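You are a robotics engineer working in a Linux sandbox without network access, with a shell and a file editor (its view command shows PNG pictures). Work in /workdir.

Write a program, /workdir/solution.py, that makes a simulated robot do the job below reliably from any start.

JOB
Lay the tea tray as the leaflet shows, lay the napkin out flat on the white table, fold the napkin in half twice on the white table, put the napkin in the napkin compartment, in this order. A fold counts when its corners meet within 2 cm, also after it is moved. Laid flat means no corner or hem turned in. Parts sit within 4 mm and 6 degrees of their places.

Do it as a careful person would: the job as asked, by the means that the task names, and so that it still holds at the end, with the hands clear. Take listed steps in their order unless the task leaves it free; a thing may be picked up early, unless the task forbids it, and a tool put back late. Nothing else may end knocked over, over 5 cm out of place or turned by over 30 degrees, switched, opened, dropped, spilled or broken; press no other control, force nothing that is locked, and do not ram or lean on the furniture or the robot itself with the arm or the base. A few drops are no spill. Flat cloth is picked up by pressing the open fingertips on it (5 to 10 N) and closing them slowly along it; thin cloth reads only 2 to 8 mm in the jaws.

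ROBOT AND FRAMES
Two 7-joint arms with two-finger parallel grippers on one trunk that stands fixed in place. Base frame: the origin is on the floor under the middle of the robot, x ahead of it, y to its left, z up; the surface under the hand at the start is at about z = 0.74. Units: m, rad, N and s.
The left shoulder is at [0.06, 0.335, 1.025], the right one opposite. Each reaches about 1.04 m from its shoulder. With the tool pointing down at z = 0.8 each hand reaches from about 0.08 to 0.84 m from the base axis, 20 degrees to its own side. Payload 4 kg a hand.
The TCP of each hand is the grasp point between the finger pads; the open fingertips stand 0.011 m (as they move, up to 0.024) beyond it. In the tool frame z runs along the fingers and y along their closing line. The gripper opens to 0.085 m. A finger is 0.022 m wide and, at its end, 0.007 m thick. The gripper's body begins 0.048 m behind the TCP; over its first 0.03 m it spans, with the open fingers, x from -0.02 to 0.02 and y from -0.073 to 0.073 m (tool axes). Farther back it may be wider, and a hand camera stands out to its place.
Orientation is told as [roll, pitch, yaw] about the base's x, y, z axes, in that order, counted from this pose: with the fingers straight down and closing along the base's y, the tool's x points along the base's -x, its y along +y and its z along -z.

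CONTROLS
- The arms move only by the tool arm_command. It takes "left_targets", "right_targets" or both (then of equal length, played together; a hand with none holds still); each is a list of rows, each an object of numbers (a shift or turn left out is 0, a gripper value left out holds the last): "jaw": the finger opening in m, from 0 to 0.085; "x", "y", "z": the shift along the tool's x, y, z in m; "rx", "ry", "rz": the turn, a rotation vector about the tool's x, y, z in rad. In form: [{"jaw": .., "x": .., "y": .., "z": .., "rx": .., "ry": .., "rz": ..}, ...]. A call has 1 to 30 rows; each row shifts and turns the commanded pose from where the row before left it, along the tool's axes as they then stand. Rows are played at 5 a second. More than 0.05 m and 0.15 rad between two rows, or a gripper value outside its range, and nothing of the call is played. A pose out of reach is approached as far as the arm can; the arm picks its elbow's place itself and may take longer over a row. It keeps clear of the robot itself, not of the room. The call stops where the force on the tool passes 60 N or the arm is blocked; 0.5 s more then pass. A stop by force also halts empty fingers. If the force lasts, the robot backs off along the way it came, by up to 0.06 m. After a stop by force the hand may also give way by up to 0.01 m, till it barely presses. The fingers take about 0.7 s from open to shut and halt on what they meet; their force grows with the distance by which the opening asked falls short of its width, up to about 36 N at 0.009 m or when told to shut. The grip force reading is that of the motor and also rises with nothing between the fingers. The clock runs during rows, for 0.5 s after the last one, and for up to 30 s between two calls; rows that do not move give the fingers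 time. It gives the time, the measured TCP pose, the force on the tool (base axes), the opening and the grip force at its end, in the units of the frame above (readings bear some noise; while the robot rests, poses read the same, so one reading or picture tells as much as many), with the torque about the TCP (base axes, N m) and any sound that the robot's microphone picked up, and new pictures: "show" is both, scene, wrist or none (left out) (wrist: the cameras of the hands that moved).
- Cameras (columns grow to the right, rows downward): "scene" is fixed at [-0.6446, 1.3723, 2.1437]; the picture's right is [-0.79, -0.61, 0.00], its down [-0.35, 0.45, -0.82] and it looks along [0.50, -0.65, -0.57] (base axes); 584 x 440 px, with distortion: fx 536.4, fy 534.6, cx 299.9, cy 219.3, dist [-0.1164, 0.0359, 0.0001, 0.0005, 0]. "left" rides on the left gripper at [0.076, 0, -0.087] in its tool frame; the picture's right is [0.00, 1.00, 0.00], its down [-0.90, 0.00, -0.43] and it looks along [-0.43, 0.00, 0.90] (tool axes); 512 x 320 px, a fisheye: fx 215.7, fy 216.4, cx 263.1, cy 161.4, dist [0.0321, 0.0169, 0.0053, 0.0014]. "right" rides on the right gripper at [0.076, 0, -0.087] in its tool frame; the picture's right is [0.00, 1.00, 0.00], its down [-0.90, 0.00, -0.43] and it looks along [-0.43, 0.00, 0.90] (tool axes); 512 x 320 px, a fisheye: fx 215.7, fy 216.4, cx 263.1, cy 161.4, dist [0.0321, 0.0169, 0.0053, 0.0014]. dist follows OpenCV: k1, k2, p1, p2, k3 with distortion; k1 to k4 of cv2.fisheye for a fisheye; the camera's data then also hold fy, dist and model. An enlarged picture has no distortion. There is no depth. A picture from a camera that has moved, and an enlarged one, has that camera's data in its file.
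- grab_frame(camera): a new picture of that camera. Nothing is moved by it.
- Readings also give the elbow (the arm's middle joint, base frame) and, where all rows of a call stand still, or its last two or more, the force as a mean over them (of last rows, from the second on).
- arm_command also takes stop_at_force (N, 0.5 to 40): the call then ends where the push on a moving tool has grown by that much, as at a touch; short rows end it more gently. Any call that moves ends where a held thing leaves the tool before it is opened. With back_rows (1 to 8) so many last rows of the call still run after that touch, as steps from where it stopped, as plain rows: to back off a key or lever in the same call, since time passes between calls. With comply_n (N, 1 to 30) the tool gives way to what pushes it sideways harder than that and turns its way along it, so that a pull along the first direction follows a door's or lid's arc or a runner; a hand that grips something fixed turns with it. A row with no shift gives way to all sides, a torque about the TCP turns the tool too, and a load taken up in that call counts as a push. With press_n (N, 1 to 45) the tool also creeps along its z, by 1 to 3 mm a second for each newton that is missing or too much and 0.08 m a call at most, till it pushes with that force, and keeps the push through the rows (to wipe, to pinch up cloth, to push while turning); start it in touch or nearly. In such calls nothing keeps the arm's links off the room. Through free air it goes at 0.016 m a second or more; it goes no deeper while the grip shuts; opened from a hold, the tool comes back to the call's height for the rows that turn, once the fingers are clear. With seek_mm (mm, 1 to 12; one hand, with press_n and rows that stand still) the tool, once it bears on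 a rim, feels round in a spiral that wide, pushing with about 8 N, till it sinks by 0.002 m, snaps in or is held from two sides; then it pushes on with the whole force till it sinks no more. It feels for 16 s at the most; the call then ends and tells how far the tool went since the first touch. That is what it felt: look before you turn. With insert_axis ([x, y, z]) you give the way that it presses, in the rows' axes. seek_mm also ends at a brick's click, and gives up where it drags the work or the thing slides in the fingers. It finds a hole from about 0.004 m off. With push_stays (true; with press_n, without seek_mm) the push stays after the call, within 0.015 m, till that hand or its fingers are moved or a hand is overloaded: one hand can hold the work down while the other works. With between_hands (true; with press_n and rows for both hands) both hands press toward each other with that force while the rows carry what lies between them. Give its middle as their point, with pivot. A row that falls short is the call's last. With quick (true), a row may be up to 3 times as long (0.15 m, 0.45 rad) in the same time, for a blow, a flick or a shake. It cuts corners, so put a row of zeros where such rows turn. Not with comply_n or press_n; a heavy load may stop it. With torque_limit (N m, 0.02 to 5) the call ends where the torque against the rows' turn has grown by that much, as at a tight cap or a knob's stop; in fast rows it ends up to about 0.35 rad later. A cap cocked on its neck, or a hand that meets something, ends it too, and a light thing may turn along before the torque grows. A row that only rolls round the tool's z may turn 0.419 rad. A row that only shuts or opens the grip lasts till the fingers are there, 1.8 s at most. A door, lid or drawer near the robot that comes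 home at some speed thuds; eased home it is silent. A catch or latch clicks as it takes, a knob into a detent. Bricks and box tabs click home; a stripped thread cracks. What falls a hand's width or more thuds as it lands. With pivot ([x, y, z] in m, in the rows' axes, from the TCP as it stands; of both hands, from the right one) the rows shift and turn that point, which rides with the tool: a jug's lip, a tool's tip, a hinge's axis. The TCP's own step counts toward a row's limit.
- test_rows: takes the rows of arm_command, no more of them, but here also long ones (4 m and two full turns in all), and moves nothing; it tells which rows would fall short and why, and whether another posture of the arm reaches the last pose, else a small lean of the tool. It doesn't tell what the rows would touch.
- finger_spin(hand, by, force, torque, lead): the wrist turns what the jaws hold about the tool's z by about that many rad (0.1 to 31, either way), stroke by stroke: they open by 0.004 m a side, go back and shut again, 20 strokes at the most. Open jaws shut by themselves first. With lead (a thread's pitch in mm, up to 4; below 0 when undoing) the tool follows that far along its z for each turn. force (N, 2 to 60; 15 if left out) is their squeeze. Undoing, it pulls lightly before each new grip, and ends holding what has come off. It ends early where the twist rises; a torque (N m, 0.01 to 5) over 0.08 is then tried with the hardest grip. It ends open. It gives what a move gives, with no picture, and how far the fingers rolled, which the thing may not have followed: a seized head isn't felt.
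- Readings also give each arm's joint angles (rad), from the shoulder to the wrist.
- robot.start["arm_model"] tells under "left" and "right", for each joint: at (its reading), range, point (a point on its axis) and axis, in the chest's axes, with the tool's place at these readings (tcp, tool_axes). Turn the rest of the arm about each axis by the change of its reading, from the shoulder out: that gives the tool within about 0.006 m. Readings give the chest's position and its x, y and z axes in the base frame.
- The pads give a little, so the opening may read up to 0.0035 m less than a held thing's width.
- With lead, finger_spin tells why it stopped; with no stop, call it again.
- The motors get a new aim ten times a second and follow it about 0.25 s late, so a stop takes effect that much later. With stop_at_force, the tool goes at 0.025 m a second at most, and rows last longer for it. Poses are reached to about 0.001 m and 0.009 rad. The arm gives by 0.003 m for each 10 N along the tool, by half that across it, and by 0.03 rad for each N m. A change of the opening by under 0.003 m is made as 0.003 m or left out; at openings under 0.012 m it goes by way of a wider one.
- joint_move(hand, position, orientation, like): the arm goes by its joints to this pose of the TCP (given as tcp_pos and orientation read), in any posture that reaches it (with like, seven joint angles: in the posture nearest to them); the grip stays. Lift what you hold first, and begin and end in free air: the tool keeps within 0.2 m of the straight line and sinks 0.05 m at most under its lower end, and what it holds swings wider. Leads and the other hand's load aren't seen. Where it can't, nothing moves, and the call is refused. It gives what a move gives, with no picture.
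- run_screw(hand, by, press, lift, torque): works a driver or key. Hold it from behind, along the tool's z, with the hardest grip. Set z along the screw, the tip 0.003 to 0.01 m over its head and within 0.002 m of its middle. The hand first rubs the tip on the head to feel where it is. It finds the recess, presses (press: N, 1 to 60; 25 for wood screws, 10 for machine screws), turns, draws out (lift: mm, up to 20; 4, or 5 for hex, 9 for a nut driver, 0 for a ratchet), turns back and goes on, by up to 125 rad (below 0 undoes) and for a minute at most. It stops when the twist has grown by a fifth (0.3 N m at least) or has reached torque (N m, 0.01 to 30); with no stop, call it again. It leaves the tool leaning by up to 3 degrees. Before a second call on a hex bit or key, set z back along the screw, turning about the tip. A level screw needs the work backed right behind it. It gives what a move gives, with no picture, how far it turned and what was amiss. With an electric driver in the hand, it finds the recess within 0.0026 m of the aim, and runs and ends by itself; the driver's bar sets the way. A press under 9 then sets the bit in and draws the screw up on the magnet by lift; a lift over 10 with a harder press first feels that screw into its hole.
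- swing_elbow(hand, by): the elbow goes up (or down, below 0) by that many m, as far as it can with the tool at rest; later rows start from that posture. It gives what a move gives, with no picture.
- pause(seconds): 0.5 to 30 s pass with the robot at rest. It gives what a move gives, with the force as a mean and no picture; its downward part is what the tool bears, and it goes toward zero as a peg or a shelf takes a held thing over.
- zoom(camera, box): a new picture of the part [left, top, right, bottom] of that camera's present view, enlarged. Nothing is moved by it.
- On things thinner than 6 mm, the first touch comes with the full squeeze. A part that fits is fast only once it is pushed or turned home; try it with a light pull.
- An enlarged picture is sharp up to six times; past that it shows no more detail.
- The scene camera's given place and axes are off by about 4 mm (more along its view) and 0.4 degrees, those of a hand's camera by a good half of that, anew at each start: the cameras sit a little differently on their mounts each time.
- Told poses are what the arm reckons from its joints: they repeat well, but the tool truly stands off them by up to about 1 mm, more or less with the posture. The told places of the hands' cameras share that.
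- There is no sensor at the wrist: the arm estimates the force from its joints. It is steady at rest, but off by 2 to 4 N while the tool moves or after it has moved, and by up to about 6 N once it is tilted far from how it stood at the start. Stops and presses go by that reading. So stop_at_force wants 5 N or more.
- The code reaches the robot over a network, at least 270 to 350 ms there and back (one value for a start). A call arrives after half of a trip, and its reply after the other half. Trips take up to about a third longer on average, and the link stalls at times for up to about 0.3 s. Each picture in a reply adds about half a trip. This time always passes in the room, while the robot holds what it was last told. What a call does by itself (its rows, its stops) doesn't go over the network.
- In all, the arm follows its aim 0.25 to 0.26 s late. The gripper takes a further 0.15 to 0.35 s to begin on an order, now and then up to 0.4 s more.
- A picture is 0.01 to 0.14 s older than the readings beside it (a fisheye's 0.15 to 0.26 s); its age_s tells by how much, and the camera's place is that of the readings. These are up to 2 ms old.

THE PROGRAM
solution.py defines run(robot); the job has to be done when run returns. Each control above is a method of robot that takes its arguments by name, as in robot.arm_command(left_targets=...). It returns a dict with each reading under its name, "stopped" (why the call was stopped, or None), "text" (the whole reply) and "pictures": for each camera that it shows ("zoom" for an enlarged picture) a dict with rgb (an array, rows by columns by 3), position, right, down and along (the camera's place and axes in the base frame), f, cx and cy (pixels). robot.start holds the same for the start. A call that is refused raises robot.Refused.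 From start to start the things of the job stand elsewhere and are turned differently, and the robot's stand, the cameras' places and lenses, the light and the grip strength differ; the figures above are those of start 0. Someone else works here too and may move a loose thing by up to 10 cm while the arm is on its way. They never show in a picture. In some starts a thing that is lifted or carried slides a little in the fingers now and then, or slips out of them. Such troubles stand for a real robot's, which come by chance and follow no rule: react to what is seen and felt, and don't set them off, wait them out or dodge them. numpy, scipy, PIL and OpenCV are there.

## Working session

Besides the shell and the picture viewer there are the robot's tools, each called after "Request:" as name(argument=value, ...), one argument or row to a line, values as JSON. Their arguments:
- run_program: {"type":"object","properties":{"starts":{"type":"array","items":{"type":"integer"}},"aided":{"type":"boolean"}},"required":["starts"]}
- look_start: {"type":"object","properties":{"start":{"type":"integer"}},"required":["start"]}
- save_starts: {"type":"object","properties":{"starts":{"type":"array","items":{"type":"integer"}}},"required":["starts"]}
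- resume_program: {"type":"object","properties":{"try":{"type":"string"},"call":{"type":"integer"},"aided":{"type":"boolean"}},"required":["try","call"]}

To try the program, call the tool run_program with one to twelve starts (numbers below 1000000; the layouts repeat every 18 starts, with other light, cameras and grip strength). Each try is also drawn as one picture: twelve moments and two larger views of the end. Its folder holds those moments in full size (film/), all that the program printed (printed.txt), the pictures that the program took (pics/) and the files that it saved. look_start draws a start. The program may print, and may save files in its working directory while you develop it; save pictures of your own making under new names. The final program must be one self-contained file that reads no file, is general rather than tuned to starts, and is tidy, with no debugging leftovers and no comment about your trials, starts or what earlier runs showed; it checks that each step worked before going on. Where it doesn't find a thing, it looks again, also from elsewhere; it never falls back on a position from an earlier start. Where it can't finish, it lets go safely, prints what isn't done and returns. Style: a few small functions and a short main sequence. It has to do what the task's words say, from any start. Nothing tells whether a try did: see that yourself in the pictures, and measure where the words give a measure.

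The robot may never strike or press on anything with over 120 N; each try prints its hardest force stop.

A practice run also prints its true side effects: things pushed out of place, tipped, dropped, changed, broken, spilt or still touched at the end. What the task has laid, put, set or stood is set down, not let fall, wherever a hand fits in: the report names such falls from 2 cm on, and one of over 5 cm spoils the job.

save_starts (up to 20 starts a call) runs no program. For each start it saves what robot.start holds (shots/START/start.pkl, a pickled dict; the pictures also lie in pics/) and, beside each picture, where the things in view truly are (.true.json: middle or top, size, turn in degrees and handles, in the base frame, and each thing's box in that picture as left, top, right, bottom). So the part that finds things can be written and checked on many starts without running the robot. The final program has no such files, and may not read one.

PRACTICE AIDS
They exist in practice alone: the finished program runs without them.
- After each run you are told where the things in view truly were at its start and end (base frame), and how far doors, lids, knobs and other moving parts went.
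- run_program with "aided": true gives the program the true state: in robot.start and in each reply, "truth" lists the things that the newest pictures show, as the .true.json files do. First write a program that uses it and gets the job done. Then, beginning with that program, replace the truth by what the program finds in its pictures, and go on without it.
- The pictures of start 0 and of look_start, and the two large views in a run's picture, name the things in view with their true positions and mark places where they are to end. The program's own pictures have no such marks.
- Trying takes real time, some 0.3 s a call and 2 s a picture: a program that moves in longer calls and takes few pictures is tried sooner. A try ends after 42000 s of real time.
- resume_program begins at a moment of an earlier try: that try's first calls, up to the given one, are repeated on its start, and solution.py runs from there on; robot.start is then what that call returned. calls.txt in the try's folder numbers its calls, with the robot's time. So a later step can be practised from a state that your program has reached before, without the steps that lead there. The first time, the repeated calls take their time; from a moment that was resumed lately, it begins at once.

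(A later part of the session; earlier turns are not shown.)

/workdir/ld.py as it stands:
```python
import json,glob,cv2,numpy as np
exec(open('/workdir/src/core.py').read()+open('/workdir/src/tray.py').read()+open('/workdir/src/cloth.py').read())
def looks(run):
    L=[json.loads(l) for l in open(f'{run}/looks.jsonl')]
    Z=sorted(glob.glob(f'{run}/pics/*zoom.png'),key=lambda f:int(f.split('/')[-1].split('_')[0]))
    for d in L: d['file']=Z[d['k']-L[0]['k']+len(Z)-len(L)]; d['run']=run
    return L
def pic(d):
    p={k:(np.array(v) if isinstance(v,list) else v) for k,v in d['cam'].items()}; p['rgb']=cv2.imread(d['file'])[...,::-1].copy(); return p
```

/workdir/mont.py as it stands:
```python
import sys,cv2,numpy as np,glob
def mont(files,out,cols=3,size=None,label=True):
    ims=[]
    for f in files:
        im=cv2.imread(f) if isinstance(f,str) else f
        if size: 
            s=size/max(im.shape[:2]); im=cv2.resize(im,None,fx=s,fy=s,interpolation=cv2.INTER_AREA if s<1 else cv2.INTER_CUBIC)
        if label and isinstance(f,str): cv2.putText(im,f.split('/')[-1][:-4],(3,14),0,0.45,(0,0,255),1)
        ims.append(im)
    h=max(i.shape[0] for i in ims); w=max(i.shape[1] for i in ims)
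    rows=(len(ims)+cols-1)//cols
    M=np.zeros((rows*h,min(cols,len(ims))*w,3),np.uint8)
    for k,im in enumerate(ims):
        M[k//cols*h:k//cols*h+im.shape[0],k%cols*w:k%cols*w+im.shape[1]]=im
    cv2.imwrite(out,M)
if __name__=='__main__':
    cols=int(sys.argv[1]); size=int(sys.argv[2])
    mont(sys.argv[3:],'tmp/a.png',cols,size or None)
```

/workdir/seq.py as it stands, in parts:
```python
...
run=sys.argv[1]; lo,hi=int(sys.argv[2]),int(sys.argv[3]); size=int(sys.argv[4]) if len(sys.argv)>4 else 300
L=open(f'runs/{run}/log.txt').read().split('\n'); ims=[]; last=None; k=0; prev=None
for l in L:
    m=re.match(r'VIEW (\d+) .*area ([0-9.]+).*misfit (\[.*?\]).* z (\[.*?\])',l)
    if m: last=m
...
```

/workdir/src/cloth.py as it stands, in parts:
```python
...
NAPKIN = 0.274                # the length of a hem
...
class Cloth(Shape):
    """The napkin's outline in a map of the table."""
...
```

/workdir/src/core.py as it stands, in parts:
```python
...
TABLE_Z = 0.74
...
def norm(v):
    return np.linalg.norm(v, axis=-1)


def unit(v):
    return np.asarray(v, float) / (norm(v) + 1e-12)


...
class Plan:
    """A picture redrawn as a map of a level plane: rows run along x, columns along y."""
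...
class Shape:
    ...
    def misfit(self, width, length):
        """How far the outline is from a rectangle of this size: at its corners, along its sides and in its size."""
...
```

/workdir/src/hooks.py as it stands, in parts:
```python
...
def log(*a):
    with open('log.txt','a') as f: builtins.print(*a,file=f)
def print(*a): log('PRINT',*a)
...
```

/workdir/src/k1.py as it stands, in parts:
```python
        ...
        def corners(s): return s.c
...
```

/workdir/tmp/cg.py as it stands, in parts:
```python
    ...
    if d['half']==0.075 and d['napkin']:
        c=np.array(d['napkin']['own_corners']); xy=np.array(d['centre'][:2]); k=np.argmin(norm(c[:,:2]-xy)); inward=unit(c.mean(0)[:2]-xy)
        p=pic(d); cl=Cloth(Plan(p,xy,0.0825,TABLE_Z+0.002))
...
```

View /workdir/tmp/a.png

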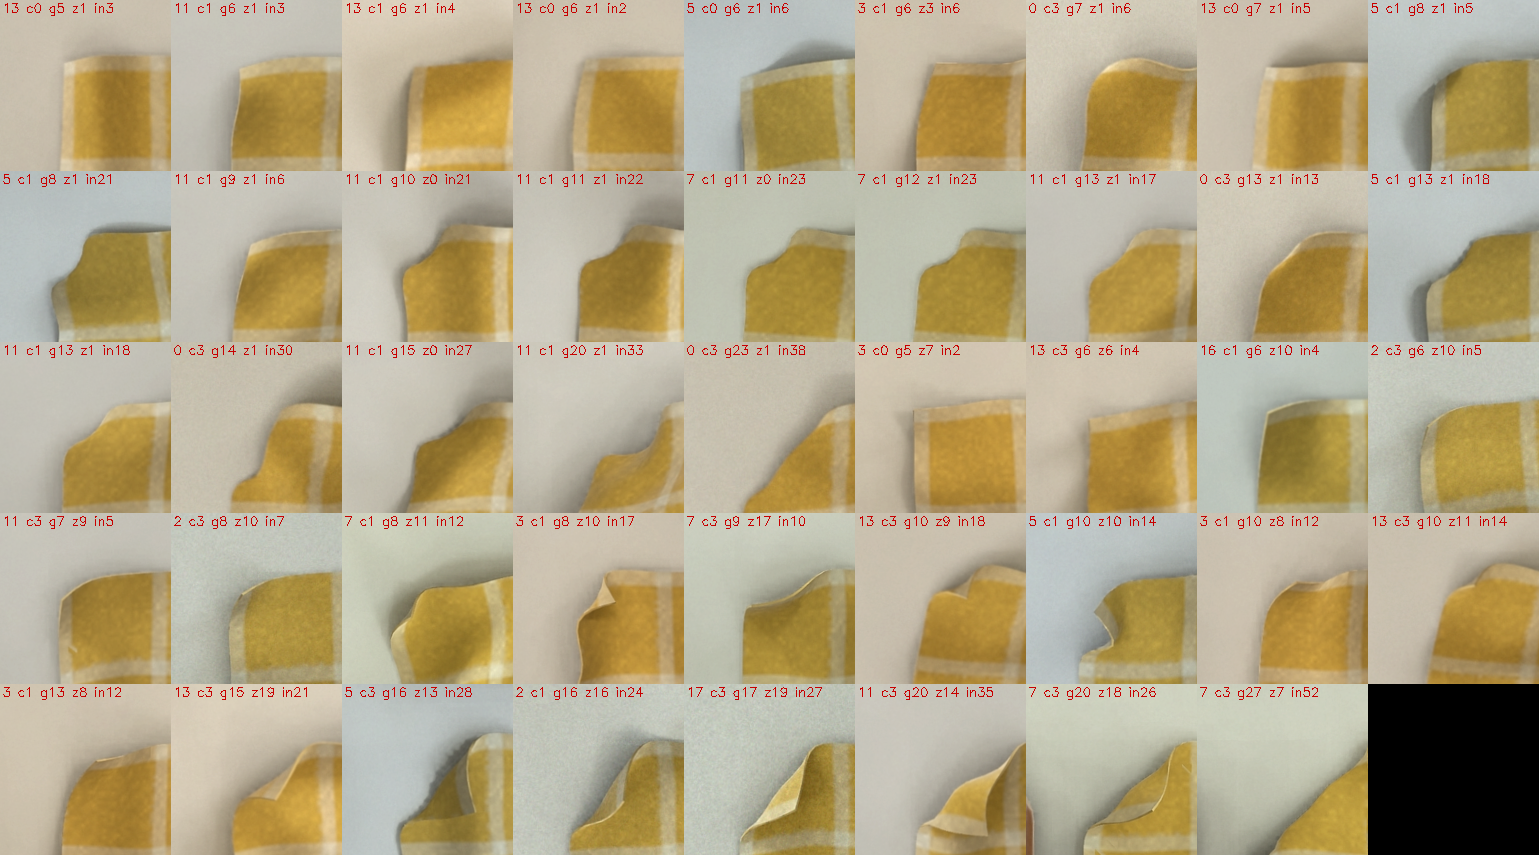

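```bash
cd /workdir && cat > tmp/tr.py <<'E'
from ld import *
import re,sys
for run in sorted(glob.glob('runs/%s_*'%sys.argv[1]),key=lambda r:int(r.split('start')[1])):
  V={d['view']:d for d in looks(run) if d['half']==0.3 and d['napkin']}
  out=[]; last=None; prev=None
  for l in open(run+'/log.txt'):
    m=re.match(r'VIEW (\d+) ',l)
    if m and int(m.group(1)) in V: last=V[int(m.group(1))]
    if re.match('DO (un|lay)|FLAT|TIME',l) and last is not None:
        op=l.split()[1][:3] if l[0]=='D' else l[:4]
        if op=='unb' and last is prev: continue
        prev=last
        c=np.array(last['napkin']['own_corners'])
        if c[0,2]<0.5: break
        try: cl=Cloth(Plan(pic(last),last['centre'][:2],0.33,TABLE_Z+0.002))
        except Setback: continue
        s='(%.0f)'%(100*cl.share); held=''
        if cl.share>0.8:
            q=cl.corners(); st=[]
            for k in range(4):
                j=np.argmin(norm(q-c[k,:2])); inn=1000*(c[k,:2]-q[j])@unit(q.mean(0)-q[j]); z=1000*(c[k,2]-TABLE_Z)
                st.append('.' if inn<5.5 and z<9 else ('u' if z>3.5 else 'd')+'%.0f'%inn)
            s+=' '.join(st); mf=cl.misfit(NAPKIN,NAPKIN); s+=' m%.0f,%.0f'%(mf[1]*1000,mf[2]*1000)
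        if op=='lay':
            inw=np.array(eval(l[l.index('['):])); held=''.join(map(str,sorted(np.argsort(c[:,:2]@inw)[:2]))); along=np.array([-inw[1],inw[0]])
            held+='N' if inw[0]>0.75 else 'F' if inw[0]<-0.75 else 'R' if inw[1]>0 else 'L'
        out.append(s+' >'+{'unt':'U','unb':'b','lay':'L'}.get(op,op)+held)
  print(run[14:],'|'.join(out),'\n')
E
PYTHONPATH=.:$PYTHONPATH python3 tmp/tr.py 066
```

```text
0 (22) >U|(63) >L01R|(85)u-12 . . . m19,46 >L12R|(98). . . . m9,13 >L23R|(97). . . d27 m8,20 >L12L|(98). . . d31 m10,10 >b|(99). . . d38 m13,6 >b|(99). . . d39 m13,9 >L01R|(92). . . d9 m10,47 >L12R|(99). . . . m6,4 >U|(39) >U|(37) >U|(82). . u8 d10 m26,54 >L12N|(97). . . d11 m6,12 >L01R|(99). . . d8 m4,4 >b|(99). . . d15 m7,6 >b|(99). . . d15 m8,5 >L12R|(100). . . . m5,3 >b|(100). . . . m5,3 >TIME 

2 (23) >U|(75) >L23L|(97)d7 u27 . u4 m12,10 >b|(98)d7 d7 . u5 m10,9 >b|(98)d7 d7 . u6 m9,9 >L01F|(101)d6 . . u7 m5,3 >b|(101)d6 . . u6 m4,3 >b|(101)d6 . . u7 m4,3 >FLAT|(26) >U|(86). . . . m31,39 >L03L|(99). . . . m4,6 >FLAT 

3 (22) >U|(87)u-1 . d7 . m17,39 >L03R|(95)u-1 . . . m9,17 >L23R|(99)u2 . . . m4,4 >FLAT|(26) >U|(43) >L23L|(42) >L13R|(51) >L23R|(79) >L01F|(92). u10 d8 d6 m11,27 >U|(67) >L12L|(84)u6 u11 d17 . m11,49 >L03F|(97). u16 . . m6,7 >b|(98). u12 . . m8,4 >b|(98). u14 . . m8,6 >L23R|(99). u11 . . m8,6 >b|(99). d6 . . m6,6 >b|(99). . . . m6,5 >L12R|(98). . . . m6,4 >b|(98). . . . m6,4 >TIME 

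5 (21) >U|(19) >U|(55) >L01L|(96). u22 u7 u30 m12,18 >L23F|(97). u19 . u23 m9,8 >b|(99). d11 . . m8,5 >L03R|(94). . u8 d12 m15,16 >L01R|(96). d18 . u7 m10,12 >L23N|(100)d8 . . . m4,4 >b|(99)d7 d18 . . m10,3 >b|(99)d7 d19 . . m11,4 >L12R|(88)d12 d25 . . m15,46 >U|(68) >L01R|(85). d15 . u31 m22,47 >L12R|(95)u8 d26 d8 . m8,30 >L03N|(99)d6 d21 . . m6,5 >b|(99)d6 d24 . . m7,7 >b|(99)d7 d25 . . m8,7 >L23R|(94). d9 d11 . m5,19 >L03R|(93)u2 . d12 d6 m9,22 >L01R|(92). d12 . d6 m8,35 >U|(50) >TIME 

7 (25) >U|(79) >L23N|(98)u10 d23 . u54 m16,6 >b|(99)u10 d23 . u29 m13,5 >b|(100)u9 d24 . . m9,6 >L03R|(101). . . . m3,2 >FLAT|(27) >U|(19) >U|(43) >L03L|(43) >L02F|(43) >U|(75) >L01R|(84)u-25 u22 . u19 m24,56 >L23N|(97). u14 . u10 m7,9 >b|(97). u14 . u10 m7,9 >TIME 

8 (19) >U|(74) >L12L|(80) >L01L|(92). . . u29 m13,33 >L12R|(92). . . u25 m11,29 >L01R|(92). . . u25 m12,18 >L01R|(90)d7 . . u20 m12,41 >L03R|(94)d17 . . u12 m7,28 >L23R|(94). . . u16 m5,23 >U|(44) >L12L|(40) >U|(52) >L12L|(79) >L23L|(95)u3 . . . m4,13 >L12R|(93)u6 . . . m8,13 >L23R|(96)u-0 . . . m9,12 >FLAT 

10 (21) >U|(42) >U|(27) >U|(60) >L01N|(89). . d6 u20 m9,31 >L12R|(94). . . u24 m10,22 >L01R|(95). . . u30 m11,26 >L01F|(97). . . u29 m11,20 >L01F|(95). . . u29 m10,33 >L12L|(94). . . u33 m12,26 >U|(76) >L23N|(89). u11 . u17 m13,35 >L03R|(96). u8 . u15 m3,12 >L23R|(97). u9 . u15 m4,18 >L12R|(94). u9 . u25 m12,31 >L01R|(98). . . u28 m11,14 >L01F|(98). . . u28 m11,14 >TIME 

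11 (24) >U|(42) >U|(74) >L01N|(90). d17 . u35 m10,37 >L12R|(97). d17 . u34 m12,5 >b|(97). d19 . u6 m7,7 >b|(97). d21 . . m10,6 >L23L|(92). d21 . . m16,29 >L23L|(88). d20 . . m14,32 >L01F|(97). d12 . . m4,19 >L03R|(99). . . . m4,4 >b|(100). d18 . . m8,4 >b|(99). d28 . . m12,2 >L23R|(97). d9 . . m7,15 >U|(81). d29 u-31 . m37,62 >L03L|(91)d6 d24 . d64 m13,46 >L12F|(94). d25 . . m12,20 >L23L|(97). d10 . . m6,8 >b|(98). d20 . . m9,9 >b|(97). d22 . . m10,9 >L03R|(98). . . . m4,9 >b|(99). d16 . . m9,4 >b|(98). d18 . . m8,6 >b|(99). d23 . . m12,5 >b|(99). d21 . . m11,5 >L23R|(99). d7 . . m6,3 >b|(98). d33 . . m17,6 >b|(97). d25 . . m15,12 >L03L|(96). d24 . . m11,10 >b|(96). d25 . . m13,11 >b|(96). d25 . . m13,11 >TIME 

13 (23) >U|(69) >L12R|(67) >L03N|(94). d6 . . m6,14 >L23R|(98). . . . m4,7 >b|(98). . . . m4,6 >L03R|(95)d11 . . . m9,18 >L23L|(99). . . . m5,10 >b|(99). d6 . . m4,6 >b|(99). d6 . . m5,7 >U|(80)u-23 d14 u7 . m31,66 >L23L|(92). d14 . . m11,23 >L03L|(87)d8 d37 . d14 m14,47 >L23R|(79) >L03R|(85)d6 d6 d6 u27 m12,52 >L01R|(95). . . u23 m11,21 >L12R|(98). . . u23 m12,8 >b|(98). . . . m6,8 >b|(98). . . u6 m6,9 >L23R|(95). . . u6 m9,23 >U|(83)u-16 . u6 u19 m24,54 >L12N|(96). . . u18 m5,10 >b|(96). . . u13 m5,10 >b|(96). . . u12 m6,11 >b|(96). . . u13 m6,11 >L01R|(95)d6 . . u10 m8,19 >L12R|(99). . . u11 m6,4 >b|(99). . . u12 m5,4 >b|(99). . . u12 m5,4 >TIME 

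14 (21) >U|(67) >L12N|(96). . . . m5,11 >FLAT|(24) >U|(35) >U|(34) >U|(15) >U|(35) >TIME 

16 (26) >U|(63) >L12L|(83)u-1 d37 . d7 m8,71 >L03F|(100). u4 . . m4,4 >b|(100). . . . m4,4 >FLAT 

17 (22) >U|(75) >L03N|(85). . . d23 m9,56 >L12F|(96). . . u25 m13,8 >b|(97). . . . m5,6 >FLAT|(27) >U|(30) >U|(93)u-4 . . d16 m13,21 >L01R|(95). . . . m8,12 >L12R|(95). . . . m11,12 >L23R|(98). . . . m3,6 >FLAT 
```

```bash
cd /workdir && cat > tmp/st.py <<'E'
from ld import *
import mont,sys
ims=[]
for run in sorted(glob.glob('runs/%s_*'%sys.argv[1]),key=lambda r:int(r.split('start')[1])):
  L=looks(run)
  for i,d in enumerate(L):
    if d['stage']=='close' and L[i-1]['stage']!='close' and d['napkin']:
        c=np.array(d['napkin']['own_corners'])[d['order']]
        pl=Plan(pic(L[i-1]),c.mean(0)[:2]+[0.06,-0.06],0.1,c[:,2].min()+0.002,0.0007); im=np.ascontiguousarray(pl.rgb.astype(np.uint8)[::-1,::-1,::-1])
        for k,q in enumerate(c):
            u=((pl.xy[-1,-1]-q[:2])/pl.res)[::-1].astype(int); cv2.circle(im,tuple(u.tolist()),2,[(0,0,255),(0,160,0),(255,0,0),(255,0,255)][k],-1)
        cv2.putText(im,'%s S%.0f z%s'%(run[14:],1000*norm(c[:,None]-c[None]).max(),np.round(1000*(c[:,2]-TABLE_Z)).astype(int).tolist()),(2,12),0,0.45,(255,255,255),1); ims.append(im)
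mont.mont(ims,'tmp/a.png',6)
E
PYTHONPATH=.:$PYTHONPATH python3 tmp/st.py 066; for s in 2 8 14 17; do grep -E 'tr let' runs/066_start$s/log.txt | sed -E 's/, /,/g; s/ +/ /g; s/jaws [0-9.]+ [0-9.]+//' | sed "s/^/$s/"; done
```

```text
2 tr let right  B-A [6,-2,-2] C-D [1,3,4] D [-2,1,1] A-D [-1,-9,30] S 31
2 tr let left  B-A [5,6,-2] C-D [0,3,2] D [-3,0,1] A-D [-7,-4,4] S 10
2 tr let right  B-A [6,4,3] C-D [2,3,3] D [102,-455,30] A-D [-11,-1,3] S 14
2 tr let left  B-A [4,4,-1] C-D [1,0,4] D [92,-441,7] A-D [-4,-6,5] S 9
2 tr let right  B-A [9,1,4] C-D [1,-6,11] D [0,3,1] A-D [-4,-14,29] S 36
2 tr let left  B-A [13,7,-1] C-D [0,-3,5] D [-1,3,1] A-D [-7,-4,6] S 15
2 tr let right  B-A [11,6,4] C-D [0,2,3] D [98,-455,26] A-D [-8,2,6] S 13
2 tr let left  B-A [10,6,-3] C-D [1,3,4] D [92,-453,7] A-D [-5,6,5] S 13
8 tr let right  B-A [4,1,3] C-D [1,-4,5] D [-3,4,1] A-D [-2,-14,27] S 33
8 tr let left  B-A [8,7,-8] C-D [0,-3,1] D [-3,4,1] A-D [-9,-8,8] S 14
8 tr let right  B-A [7,5,3] C-D [-1,-1,-1] D [102,-513,31] A-D [-12,-4,0] S 13
8 tr let left  B-A [4,9,-7] C-D [-1,-1,6] D [97,-498,18] A-D [-4,-7,13] S 15
14 tr let right  B-A [3,0,0] C-D [0,-1,7] D [-1,1,1] A-D [-4,-14,29] S 32
14 tr let left  B-A [7,5,1] C-D [0,-1,1] D [-3,0,1] A-D [-3,-2,2] S 9
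14 tr let right  B-A [4,2,1] C-D [1,1,2] D [106,-545,24] A-D [-2,2,5] S 7
14 tr let left  B-A [1,4,0] C-D [1,-4,5] D [102,-526,1] A-D [0,-7,7] S 10
17 tr let right  B-A [6,1,2] C-D [-1,-8,5] D [-6,-4,1] A-D [6,-8,31] S 36
17 tr let left  B-A [12,5,-5] C-D [-1,-8,6] D [-7,-5,1] A-D [4,5,5] S 25
17 tr let right  B-A [13,8,1] C-D [-1,-2,0] D [103,-448,26] A-D [1,6,10] S 25
17 tr let left  B-A [11,10,-3] C-D [-1,-3,2] D [96,-443,7] A-D [4,6,7] S 25
17 tr let right  B-A [4,2,3] C-D [0,-6,3] D [-1,7,3] A-D [-6,-21,26] S 35
17 tr let left  B-A [6,5,-6] C-D [0,-6,1] D [-2,6,1] A-D [-6,-9,8] S 13
17 tr let right  B-A [7,3,1] C-D [-1,-2,-2] D [101,-450,32] A-D [-11,-5,-1] S 12
17 tr let left  B-A [7,7,-3] C-D [0,-6,2] D [93,-438,28] A-D [-5,-17,4] S 18
```

View /workdir/tmp/a.png

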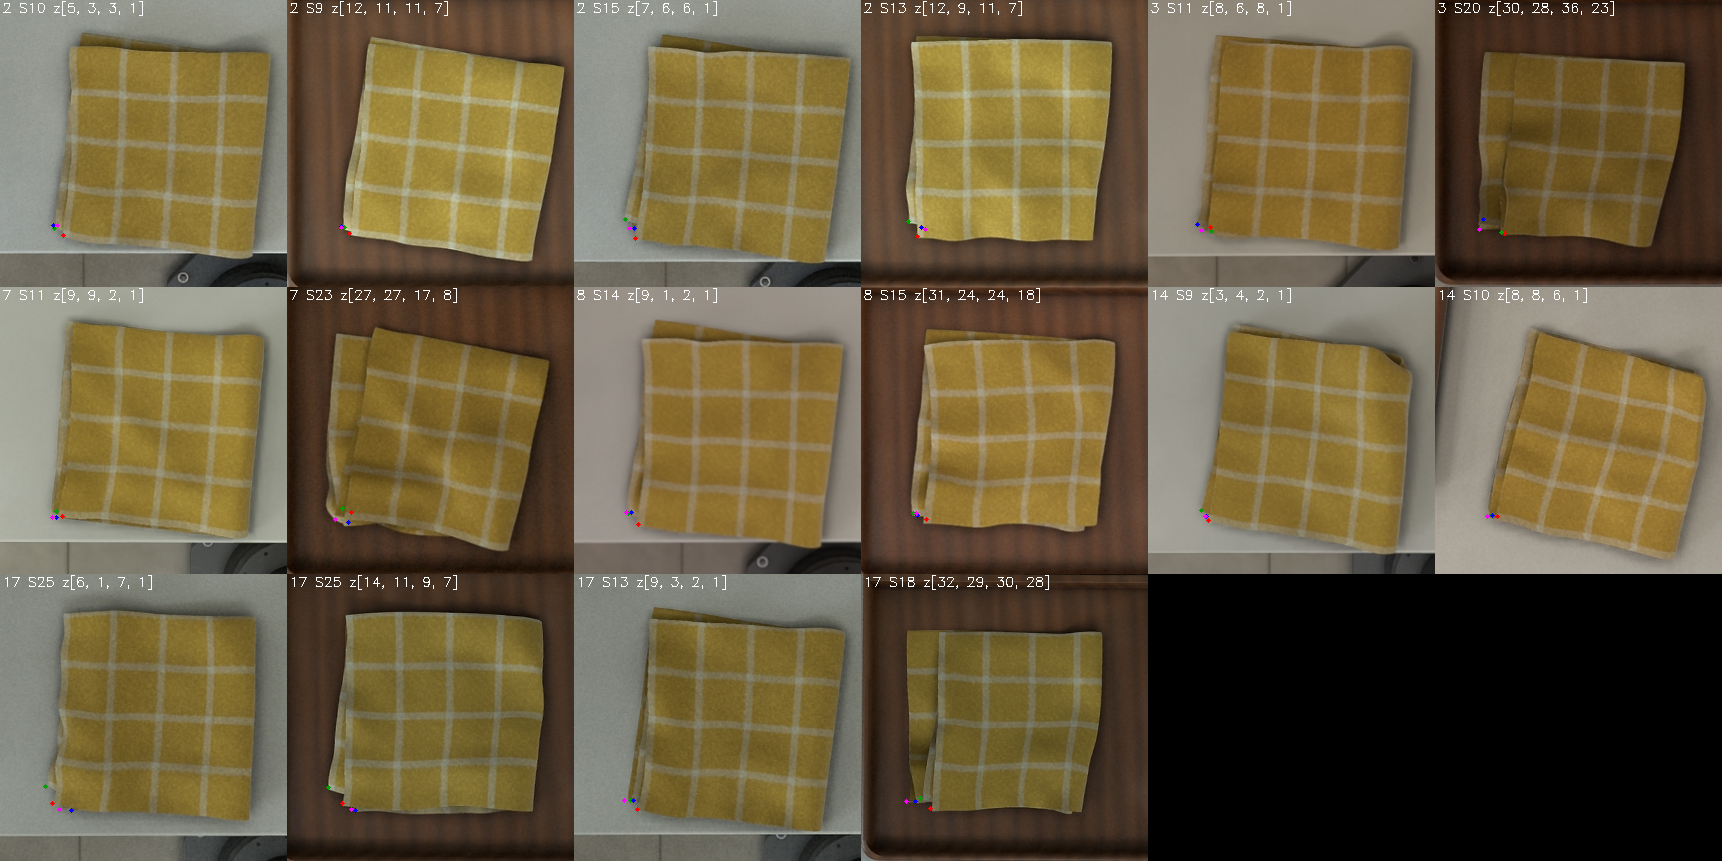

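```bash
cd /workdir; wc -l src/*.py; cat mk.sh; cat src/core.py
```

```text
   178 src/base.py
    76 src/base0.py
   447 src/cloth.py
   360 src/core.py
   131 src/dev.py
    29 src/e1.py
    18 src/e10.py
    17 src/e11.py
    17 src/e12.py
    13 src/e13.py
     9 src/e14.py
    20 src/e15.py
    13 src/e16.py
    20 src/e17.py
    29 src/e2.py
    24 src/e3.py
    28 src/e4.py
    38 src/e5.py
    27 src/e6.py
    18 src/e7.py
    19 src/e8.py
    13 src/e9.py
    12 src/f1.py
    26 src/f2.py
    30 src/f3.py
    22 src/f4.py
    28 src/f5.py
    16 src/f6.py
   142 src/fold.py
    38 src/g1.py
    14 src/g2.py
    11 src/g3.py
    27 src/g4.py
    12 src/g5.py
   137 src/hooks.py
    39 src/k1.py
    17 src/m1.py
    40 src/m2.py
    25 src/m3.py
    17 src/m4.py
    15 src/m5.py
    28 src/m6.py
    23 src/s1.py
    24 src/t1.py
   291 src/tray.py
     7 src/ys.py
  2585 total
#!/bin/bash
cd /workdir; rm -rf tmp/var; mkdir -p tmp/var; chmod 777 tmp/var
cat $(for f in core "$@"; do echo src/$f.py; done) > solution.py; python3 -m py_compile solution.py; date
from collections import namedtuple
from itertools import permutations

import cv2
import numpy as np
from scipy.optimize import least_squares
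from scipy.spatial.transform import Rotation

HANDS = ("left", "right")
SIDE = {"left": 1, "right": -1}
SHOULDER = {h: np.array([0.06, 0.335 * SIDE[h], 1.025]) for h in HANDS}
WRIST = 0.31                  # from the TCP to the wrist centre
NEAR, REACH = 0.27, 0.715     # from the shoulder to the wrist centre
TIPS = 0.024                  # from the TCP to the shut fingertips
CAMERA = np.array([0.076, 0, -0.087])
DOWN = np.diag([-1.0, 1.0, -1.0])
POSTURE = [0.1, 0.1, 0.0, 1.5, 0.0, 1.5, 1.5]
TABLE_Z = 0.74
X, Y = np.eye(2)

# Balls (x, y, z, radius in tool axes) that stand for the hand, its camera and the wrist.
HAND_BALLS = np.array([
    [0, 0.02, -0.005, 0.02], [0, -0.02, -0.005, 0.02], [0, 0.04, -0.06, 0.027], [0, -0.04, -0.06, 0.027],
    [0, 0, -0.11, 0.045], [0, 0, -0.18, 0.048], [0, 0, -0.25, 0.05], [0, 0, -0.31, 0.065],
    [0.076, 0, -0.095, 0.028], [0.06, 0.025, -0.17, 0.03], [0.06, -0.025, -0.17, 0.03], [-0.05, 0, -0.11, 0.025]])

# tilt is a level vector: the way the fingers lean, as long as the angle.
Pose = namedtuple("Pose", "p yaw tilt jaw", defaults=(np.zeros(2), None))


class Setback(Exception):
    """A step did not work; the caller looks again and starts it anew."""


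class OutOfReach(Setback):
    """No hand pose was found for a step; nothing has moved."""


# ---------------------------------------------------------------- geometry

def norm(v):
    return np.linalg.norm(v, axis=-1)


def unit(v):
    return np.asarray(v, float) / (norm(v) + 1e-12)


def heading(v):
    return float(np.arctan2(v[1], v[0]))


def toward(angle):
    return np.array([np.cos(angle), np.sin(angle)])


def wrap(a, middle=0.0, period=2 * np.pi):
    return (a - middle + period / 2) % period - period / 2 + middle


def at(xy, z):
    return np.array([xy[0], xy[1], z])


def shifted(pose, xy=(0, 0), dz=0.0):
    return pose._replace(p=pose.p + at(xy, dz))


def raised(pose, dz):
    return shifted(pose, dz=dz)


def axes(pose):
    lean = Rotation.from_rotvec([pose.tilt[1], -pose.tilt[0], 0.0])
    return (lean * Rotation.from_euler("z", pose.yaw)).as_matrix() @ DOWN


def posed(p, R, yaw):
    """The pose with these axes, its yaw counted near a given one."""
    pose = Pose(p, 0.0, unit(R[:2, 2]) * np.arctan2(norm(R[:2, 2]), -R[2, 2]))
    return pose._replace(yaw=wrap(-heading((axes(pose).T @ R)[:, 0]), yaw))


def fingertips(pose):
    return pose.p + TIPS * axes(pose)[:, 2]


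def leaned(pose, lean):
    """The pose turned about its shut fingertips, so that the fingers lean that much more."""
    R = Rotation.from_rotvec([lean[1], -lean[0], 0.0]).as_matrix() @ axes(pose)
    return posed(fingertips(pose) - TIPS * R[:, 2], R, pose.yaw)._replace(jaw=pose.jaw)


def opened(pose, jaw):
    """The pose with the fingers opened; if one of them lies lower, it stays where it is."""
    R = axes(pose)
    return pose._replace(p=pose.p + R[:, 1] * np.clip(2 * R[2, 1], -1, 1) * jaw / 2 + R[:, 2] * 1.5 * jaw ** 2, jaw=jaw)


def arm_span(hand, pose):
    """From the shoulder to the wrist centre."""
    return pose.p - WRIST * axes(pose)[:, 2] - SHOULDER[hand]


def mid_yaw(hand, pose):
    """The yaw at which the wrist is in the middle of its range."""
    return heading(arm_span(hand, pose)) + np.pi * SIDE[hand]


def in_reach(hand, pose):
    """The pose, leaned as far as the arm needs to get there."""
    out = unit((pose.p - SHOULDER[hand])[:2])
    while norm(pose.tilt) < 1.3:
        span = norm(arm_span(hand, pose))
        if NEAR <= span <= REACH:
            break
        pose = pose._replace(tilt=pose.tilt + 0.004 * np.sign(span - NEAR) * out)
    return pose


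def blend(a, b, s):
    return Pose(*(u + s * (v - u) for u, v in zip(a[:3], b[:3])), b.jaw)


def fingertips_on(xy, z, yaw, pitch, jaw=0.0):
    """The pose that has the lowest edge of the fingertips at a height, the fingers pitched about their closing line."""
    pose = Pose(np.zeros(3), yaw, pitch * toward(yaw))
    return pose._replace(p=at(xy, z + 0.011 * abs(np.sin(pitch))) - (TIPS - 1.5 * jaw ** 2) * axes(pose)[:, 2])


def row_between(a, b):
    R = axes(a)
    step = (*(R.T @ (b.p - a.p)), *Rotation.from_matrix(R.T @ axes(b)).as_rotvec())
    row = dict(zip(("x", "y", "z", "rx", "ry", "rz"), map(float, step)))
    return row if b.jaw is None else {**row, "jaw": float(np.clip(b.jaw, 0, 0.085))}


def hand_balls(pose):
    return pose.p + HAND_BALLS[:, :3] @ axes(pose).T


def hand_gap(a, b):
    return (norm(hand_balls(a)[:, None] - hand_balls(b)) - HAND_BALLS[:, 3] - HAND_BALLS[:, 3, None]).min()


# ---------------------------------------------------------------- pictures

def project(pic, points):
    """The pixels at which a hand camera's picture shows these points."""
    rays = (points - pic["position"]) @ np.array([pic["right"], pic["down"], pic["along"]]).T
    if pic.get("model") == "fisheye":
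        r = norm(rays[..., :2]) + 1e-12
        t = np.arctan2(r, rays[..., 2])
        scale = t * (1 + sum(k * t ** (2 * i + 2) for i, k in enumerate(pic["dist"]))) / r
    else:
        scale = 1 / np.maximum(rays[..., 2], 1e-6)
    return rays[..., :2] * scale[..., None] * [pic["f"], pic.get("fy", pic["f"])] + [pic["cx"], pic["cy"]]


def remounted(pic, mount):
    """The picture, its camera shifted by mount[:3] and turned by mount[3:] in its own axes."""
    R = np.array([pic["right"], pic["down"], pic["along"]]).T
    turned = R @ Rotation.from_rotvec(mount[3:]).as_matrix()
    return {**pic, "position": pic["position"] + R @ mount[:3], **dict(zip(("right", "down", "along"), turned.T))}


class Plan:
    """A picture redrawn as a map of a level plane: rows run along x, columns along y."""

    def __init__(self, pic, centre, half, z, res=0.001):
        steps = np.arange(-round(half / res), round(half / res) + 1) * res
        self.res = res
        self.xy = np.stack(np.meshgrid(centre[0] + steps, centre[1] + steps, indexing="ij"), -1)
        pixels = project(pic, np.dstack([self.xy, np.full(self.xy.shape[:2], z)]))
        self.rgb = cv2.remap(pic["rgb"], pixels.astype(np.float32), None, cv2.INTER_LINEAR).astype(np.float32)

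    def colours(self):
        """The map's colours as parts of the white table's."""
        rgb = cv2.GaussianBlur(self.rgb, (0, 0), 0.7)
        grey = rgb[(rgb.min(2) > 0.72 * rgb.max(2)) & (rgb.sum(2) > 150)]
        return rgb / (np.median(grey, 0) if len(grey) else 255.0)


class Shape:
    """The outline of the largest patch that a mask marks in a map."""

    def __init__(self, plan, mask, name):
        mask = cv2.morphologyEx(mask.astype(np.uint8), cv2.MORPH_OPEN, np.ones((3, 3), np.uint8))
        mask = cv2.morphologyEx(mask, cv2.MORPH_CLOSE, cv2.getStructuringElement(cv2.MORPH_ELLIPSE, (13, 13)))
        contour = max(cv2.findContours(mask, cv2.RETR_EXTERNAL, cv2.CHAIN_APPROX_NONE)[0], key=cv2.contourArea, default=None)
        if contour is None or cv2.contourArea(contour) * plan.res ** 2 < 0.002:
            raise Setback(f"the {name} is not in view")
        self.inside = plan.xy[cv2.drawContours(0 * mask, [contour], -1, 1, -1) > 0]
        self.outline = plan.xy[contour[:, 0, 1], contour[:, 0, 0]]
        self.centre = self.inside.mean(0)
        self.cell = plan.res ** 2
        self.area = len(self.inside) * self.cell

    def corners(self):
        """Where the lines along the four sides meet, in order round the shape."""
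        corners = cv2.boxPoints(cv2.minAreaRect(self.outline.astype(np.float32))).astype(float)
        for _ in range(2):
            lines = []
            for a, b in zip(corners, np.roll(corners, -1, 0)):
                way = unit(b - a)
                across = np.array([-way[1], way[0]])
                s, t = (self.outline - a) @ way, (self.outline - a) @ across
                on_side = (abs(t) < 0.03) & (s > 0.02) & (s < norm(b - a) - 0.02)
                slope, shift = np.polyfit(s[on_side], t[on_side], 1) if on_side.sum() > 20 else (0, 0)
                lines.append((across - slope * way, (across - slope * way) @ a + shift))
            corners = np.array([np.linalg.solve([m[0], n[0]], [m[1], n[1]]) for m, n in zip(lines[-1:] + lines, lines)])
        return corners

    def misfit(self, width, length):
        """How far the outline is from a rectangle of this size: at its corners, along its sides and in its size."""
        corners = self.corners()
        sides = norm(corners - np.roll(corners, 1, 0))
        quad = corners.astype(np.float32)
        return (max(norm(self.outline - c).min() for c in corners),
                max(abs(cv2.pointPolygonTest(quad, tuple(p), True)) for p in self.outline[::5]),
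                abs(np.sort(sides) - [width, width, length, length]).max())

    def middle_line(self, way):
        """The middles of the two opposite sides that lie most nearly along way from each other, the leading one first."""
        corners = self.corners()
        middles = (corners + np.roll(corners, 1, 0)) / 2
        k = np.argmax([unit(m - corners.mean(0)) @ way for m in middles])
        return middles[k], middles[k - 2]


# ---------------------------------------------------------------- the robot

class Rig:
    """Moves the hands through poses and takes their pictures."""

    def __init__(self, robot):
        self.robot = robot
        self.last = robot.start
        self.mount = {h: np.zeros(6) for h in HANDS}

    def pose(self, hand):
        R = Rotation.from_euler("xyz", self.last[hand + "_orientation"]).as_matrix() @ DOWN
        pose = posed(np.array(self.last[hand + "_tcp_pos"], float), R, 0.0)
        return pose._replace(yaw=wrap(pose.yaw, mid_yaw(hand, pose) - SIDE[hand] * self.last[hand + "_joint angles"][6]))

    def width(self, hand):
        return self.last[hand + "_gripper_width"]

    def settle(self, leeway=0.0):
        """Bring the arms into their usual posture, elbows up and wrists unwound, unless they are that near it."""
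        for hand in ("right", "left"):
            s = SIDE[hand]
            if abs(np.array(self.last[hand + "_joint angles"]) - POSTURE)[1:6].max() >= leeway:
                try:
                    self.last = self.robot.joint_move(hand=hand, position=[0.41, 0.30 * s, 1.10], orientation=[0.0, 0.0, s * np.pi / 2], like=POSTURE)
                except self.robot.Refused as refusal:
                    print("Settling the arms:", refusal)

    def tuck_elbow(self):
        """Bring the right elbow up if it has swung out toward the wall."""
        elbow = self.last["right_elbow"] - SHOULDER["right"]
        outward = unit(np.cross(arm_span("right", self.pose("right")), [0, 0, 1]))
        if elbow[1] < -0.05 and elbow @ outward > 0.07:
            try:
                self.last = self.robot.swing_elbow(hand="right", by=0.15)
            except self.robot.Refused as refusal:
                print("Raising the elbow:", refusal)

    def rows(self, ways, step):
        """Rows that take the hands through their ways of poses, in step with each other."""
        now = {h: self.pose(h) for h in ways}
        rows = {h: [] for h in ways}
        for goals in zip(*ways.values()):
            goals = {h: in_reach(h, g) for h, g in zip(ways, goals)}
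            count = int(max(norm(g.p - now[h].p) / step for h, g in goals.items())) + 1
            while True:
                stops = {h: [now[h]] + [in_reach(h, blend(now[h], g, (k + 1) / count)) for k in range(count)] for h, g in goals.items()}
                new = {h: [row_between(a, b) for a, b in zip(s, s[1:])] for h, s in stops.items()}
                turn = max(max(norm([r["rx"], r["ry"], r["rz"]]) for n in new.values() for r in n),
                           max(abs(g.yaw - now[h].yaw) / count for h, g in goals.items()))
                if turn < 0.145 or count > 90:
                    break
                count = max(count + 1, int(count * turn / 0.145))
            for h in ways:
                rows[h] += new[h]
            now = goals
        return rows

    def play(self, rows, **options):
        """Play rows; tells why they were stopped, if they were."""
        for i in range(0, max(map(len, rows.values())), 30):
            if "right" in rows:
                self.tuck_elbow()
            try:
                self.last = self.robot.arm_command(**{h + "_targets": r[i:i + 30] for h, r in rows.items()}, **options)
            except self.robot.Refused as refusal:
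                return str(refusal)
            if self.last["stopped"]:
                break
        return self.last["stopped"]

    def attempt(self, ways, step=0.047, **options):
        return self.play(self.rows(ways, step), **options)

    def move(self, ways, step=0.047):
        """Go all the way, or raise a Setback."""
        stopped = self.attempt(ways, step)
        if stopped:
            raise Setback(stopped)
        for hand, way in ways.items():
            if norm(self.pose(hand).p - way[-1].p) > 0.02:
                raise Setback(f"the {hand} hand did not get to its place")

    def go(self, hand, *way, step=0.047):
        self.move({hand: way}, step)

    def look(self, hand, centre, half):
        """An enlarged picture of what lies within half of a point."""
        pose = self.pose(hand)
        R = axes(pose)
        lens = dict(position=pose.p + R @ CAMERA, right=R[:, 1], down=R @ [-0.902, 0, -0.431], along=R @ [-0.431, 0, 0.902],
                    f=215.7, cx=263.1, cy=161.4, model="fisheye", dist=[0.0321, 0.0169, 0.0053, 0.0014])
        pixels = project(lens, centre + half * np.array([at(toward(a), 0) for a in np.arange(16) * np.pi / 8]))
        box = np.clip([*pixels.min(0), *pixels.max(0)], 0, [512, 320, 512, 320])
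        if min(box[2:] - box[:2]) < 20:
            raise Setback(f"the {hand} camera looks the wrong way")
        reply = self.robot.zoom(camera=hand, box=[int(b) for b in box])
        return remounted(reply["pictures"]["zoom"], self.mount[hand])

    def calibrate(self, hand, centre, half, shape):
        """Work out how the camera sits on the hand from three views of a thing with four corners; tells these, the near right one first."""
        pictures, seen = [], []
        for quarters, height in ((3, 0.34), (2, 0.42), (1, 0.34)):
            self.go(hand, viewpoint(hand, centre, height, SIDE[hand] * quarters * np.pi / 2))
            self.mount[hand] = np.zeros(6)
            pictures.append(self.look(hand, centre, half))
            corners = shape(Plan(pictures[-1], centre, half, centre[2])).corners()
            seen.append(corners[np.argsort([wrap(heading(c - centre[:2])) for c in corners])])

        def pixels(pic, corners):
            return project(pic, np.c_[corners.reshape(4, 2), np.full(4, centre[2])]).ravel()

        def errors(v):
            return np.concatenate([150 * v[:6]] + [pixels(remounted(p, v[:6]), v[6:]) - pixels(p, c) for p, c in zip(pictures, seen)])

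        best = least_squares(errors, np.r_[np.zeros(6), seen[1].ravel()], loss="soft_l1").x
        self.mount[hand] = best[:6]
        return best[6:].reshape(4, 2)


def viewpoint(hand, xy, height, yaw=None):
    """The pose that holds the camera over a point, with the open fingers as far out of the way as the arm's reach allows."""
    out = unit(xy[:2] - SHOULDER[hand][:2])
    yaw = heading(out) + np.pi * SIDE[hand] if yaw is None else yaw
    for lean in np.arange(0, 1.0, 0.02):
        pose = Pose(np.zeros(3), yaw, lean * out - 0.17 * toward(yaw), 0.085)
        pose = pose._replace(p=at(xy, TABLE_Z + height) - axes(pose) @ CAMERA)
        if norm(arm_span(hand, pose)) < REACH:
            break
    return pose
```

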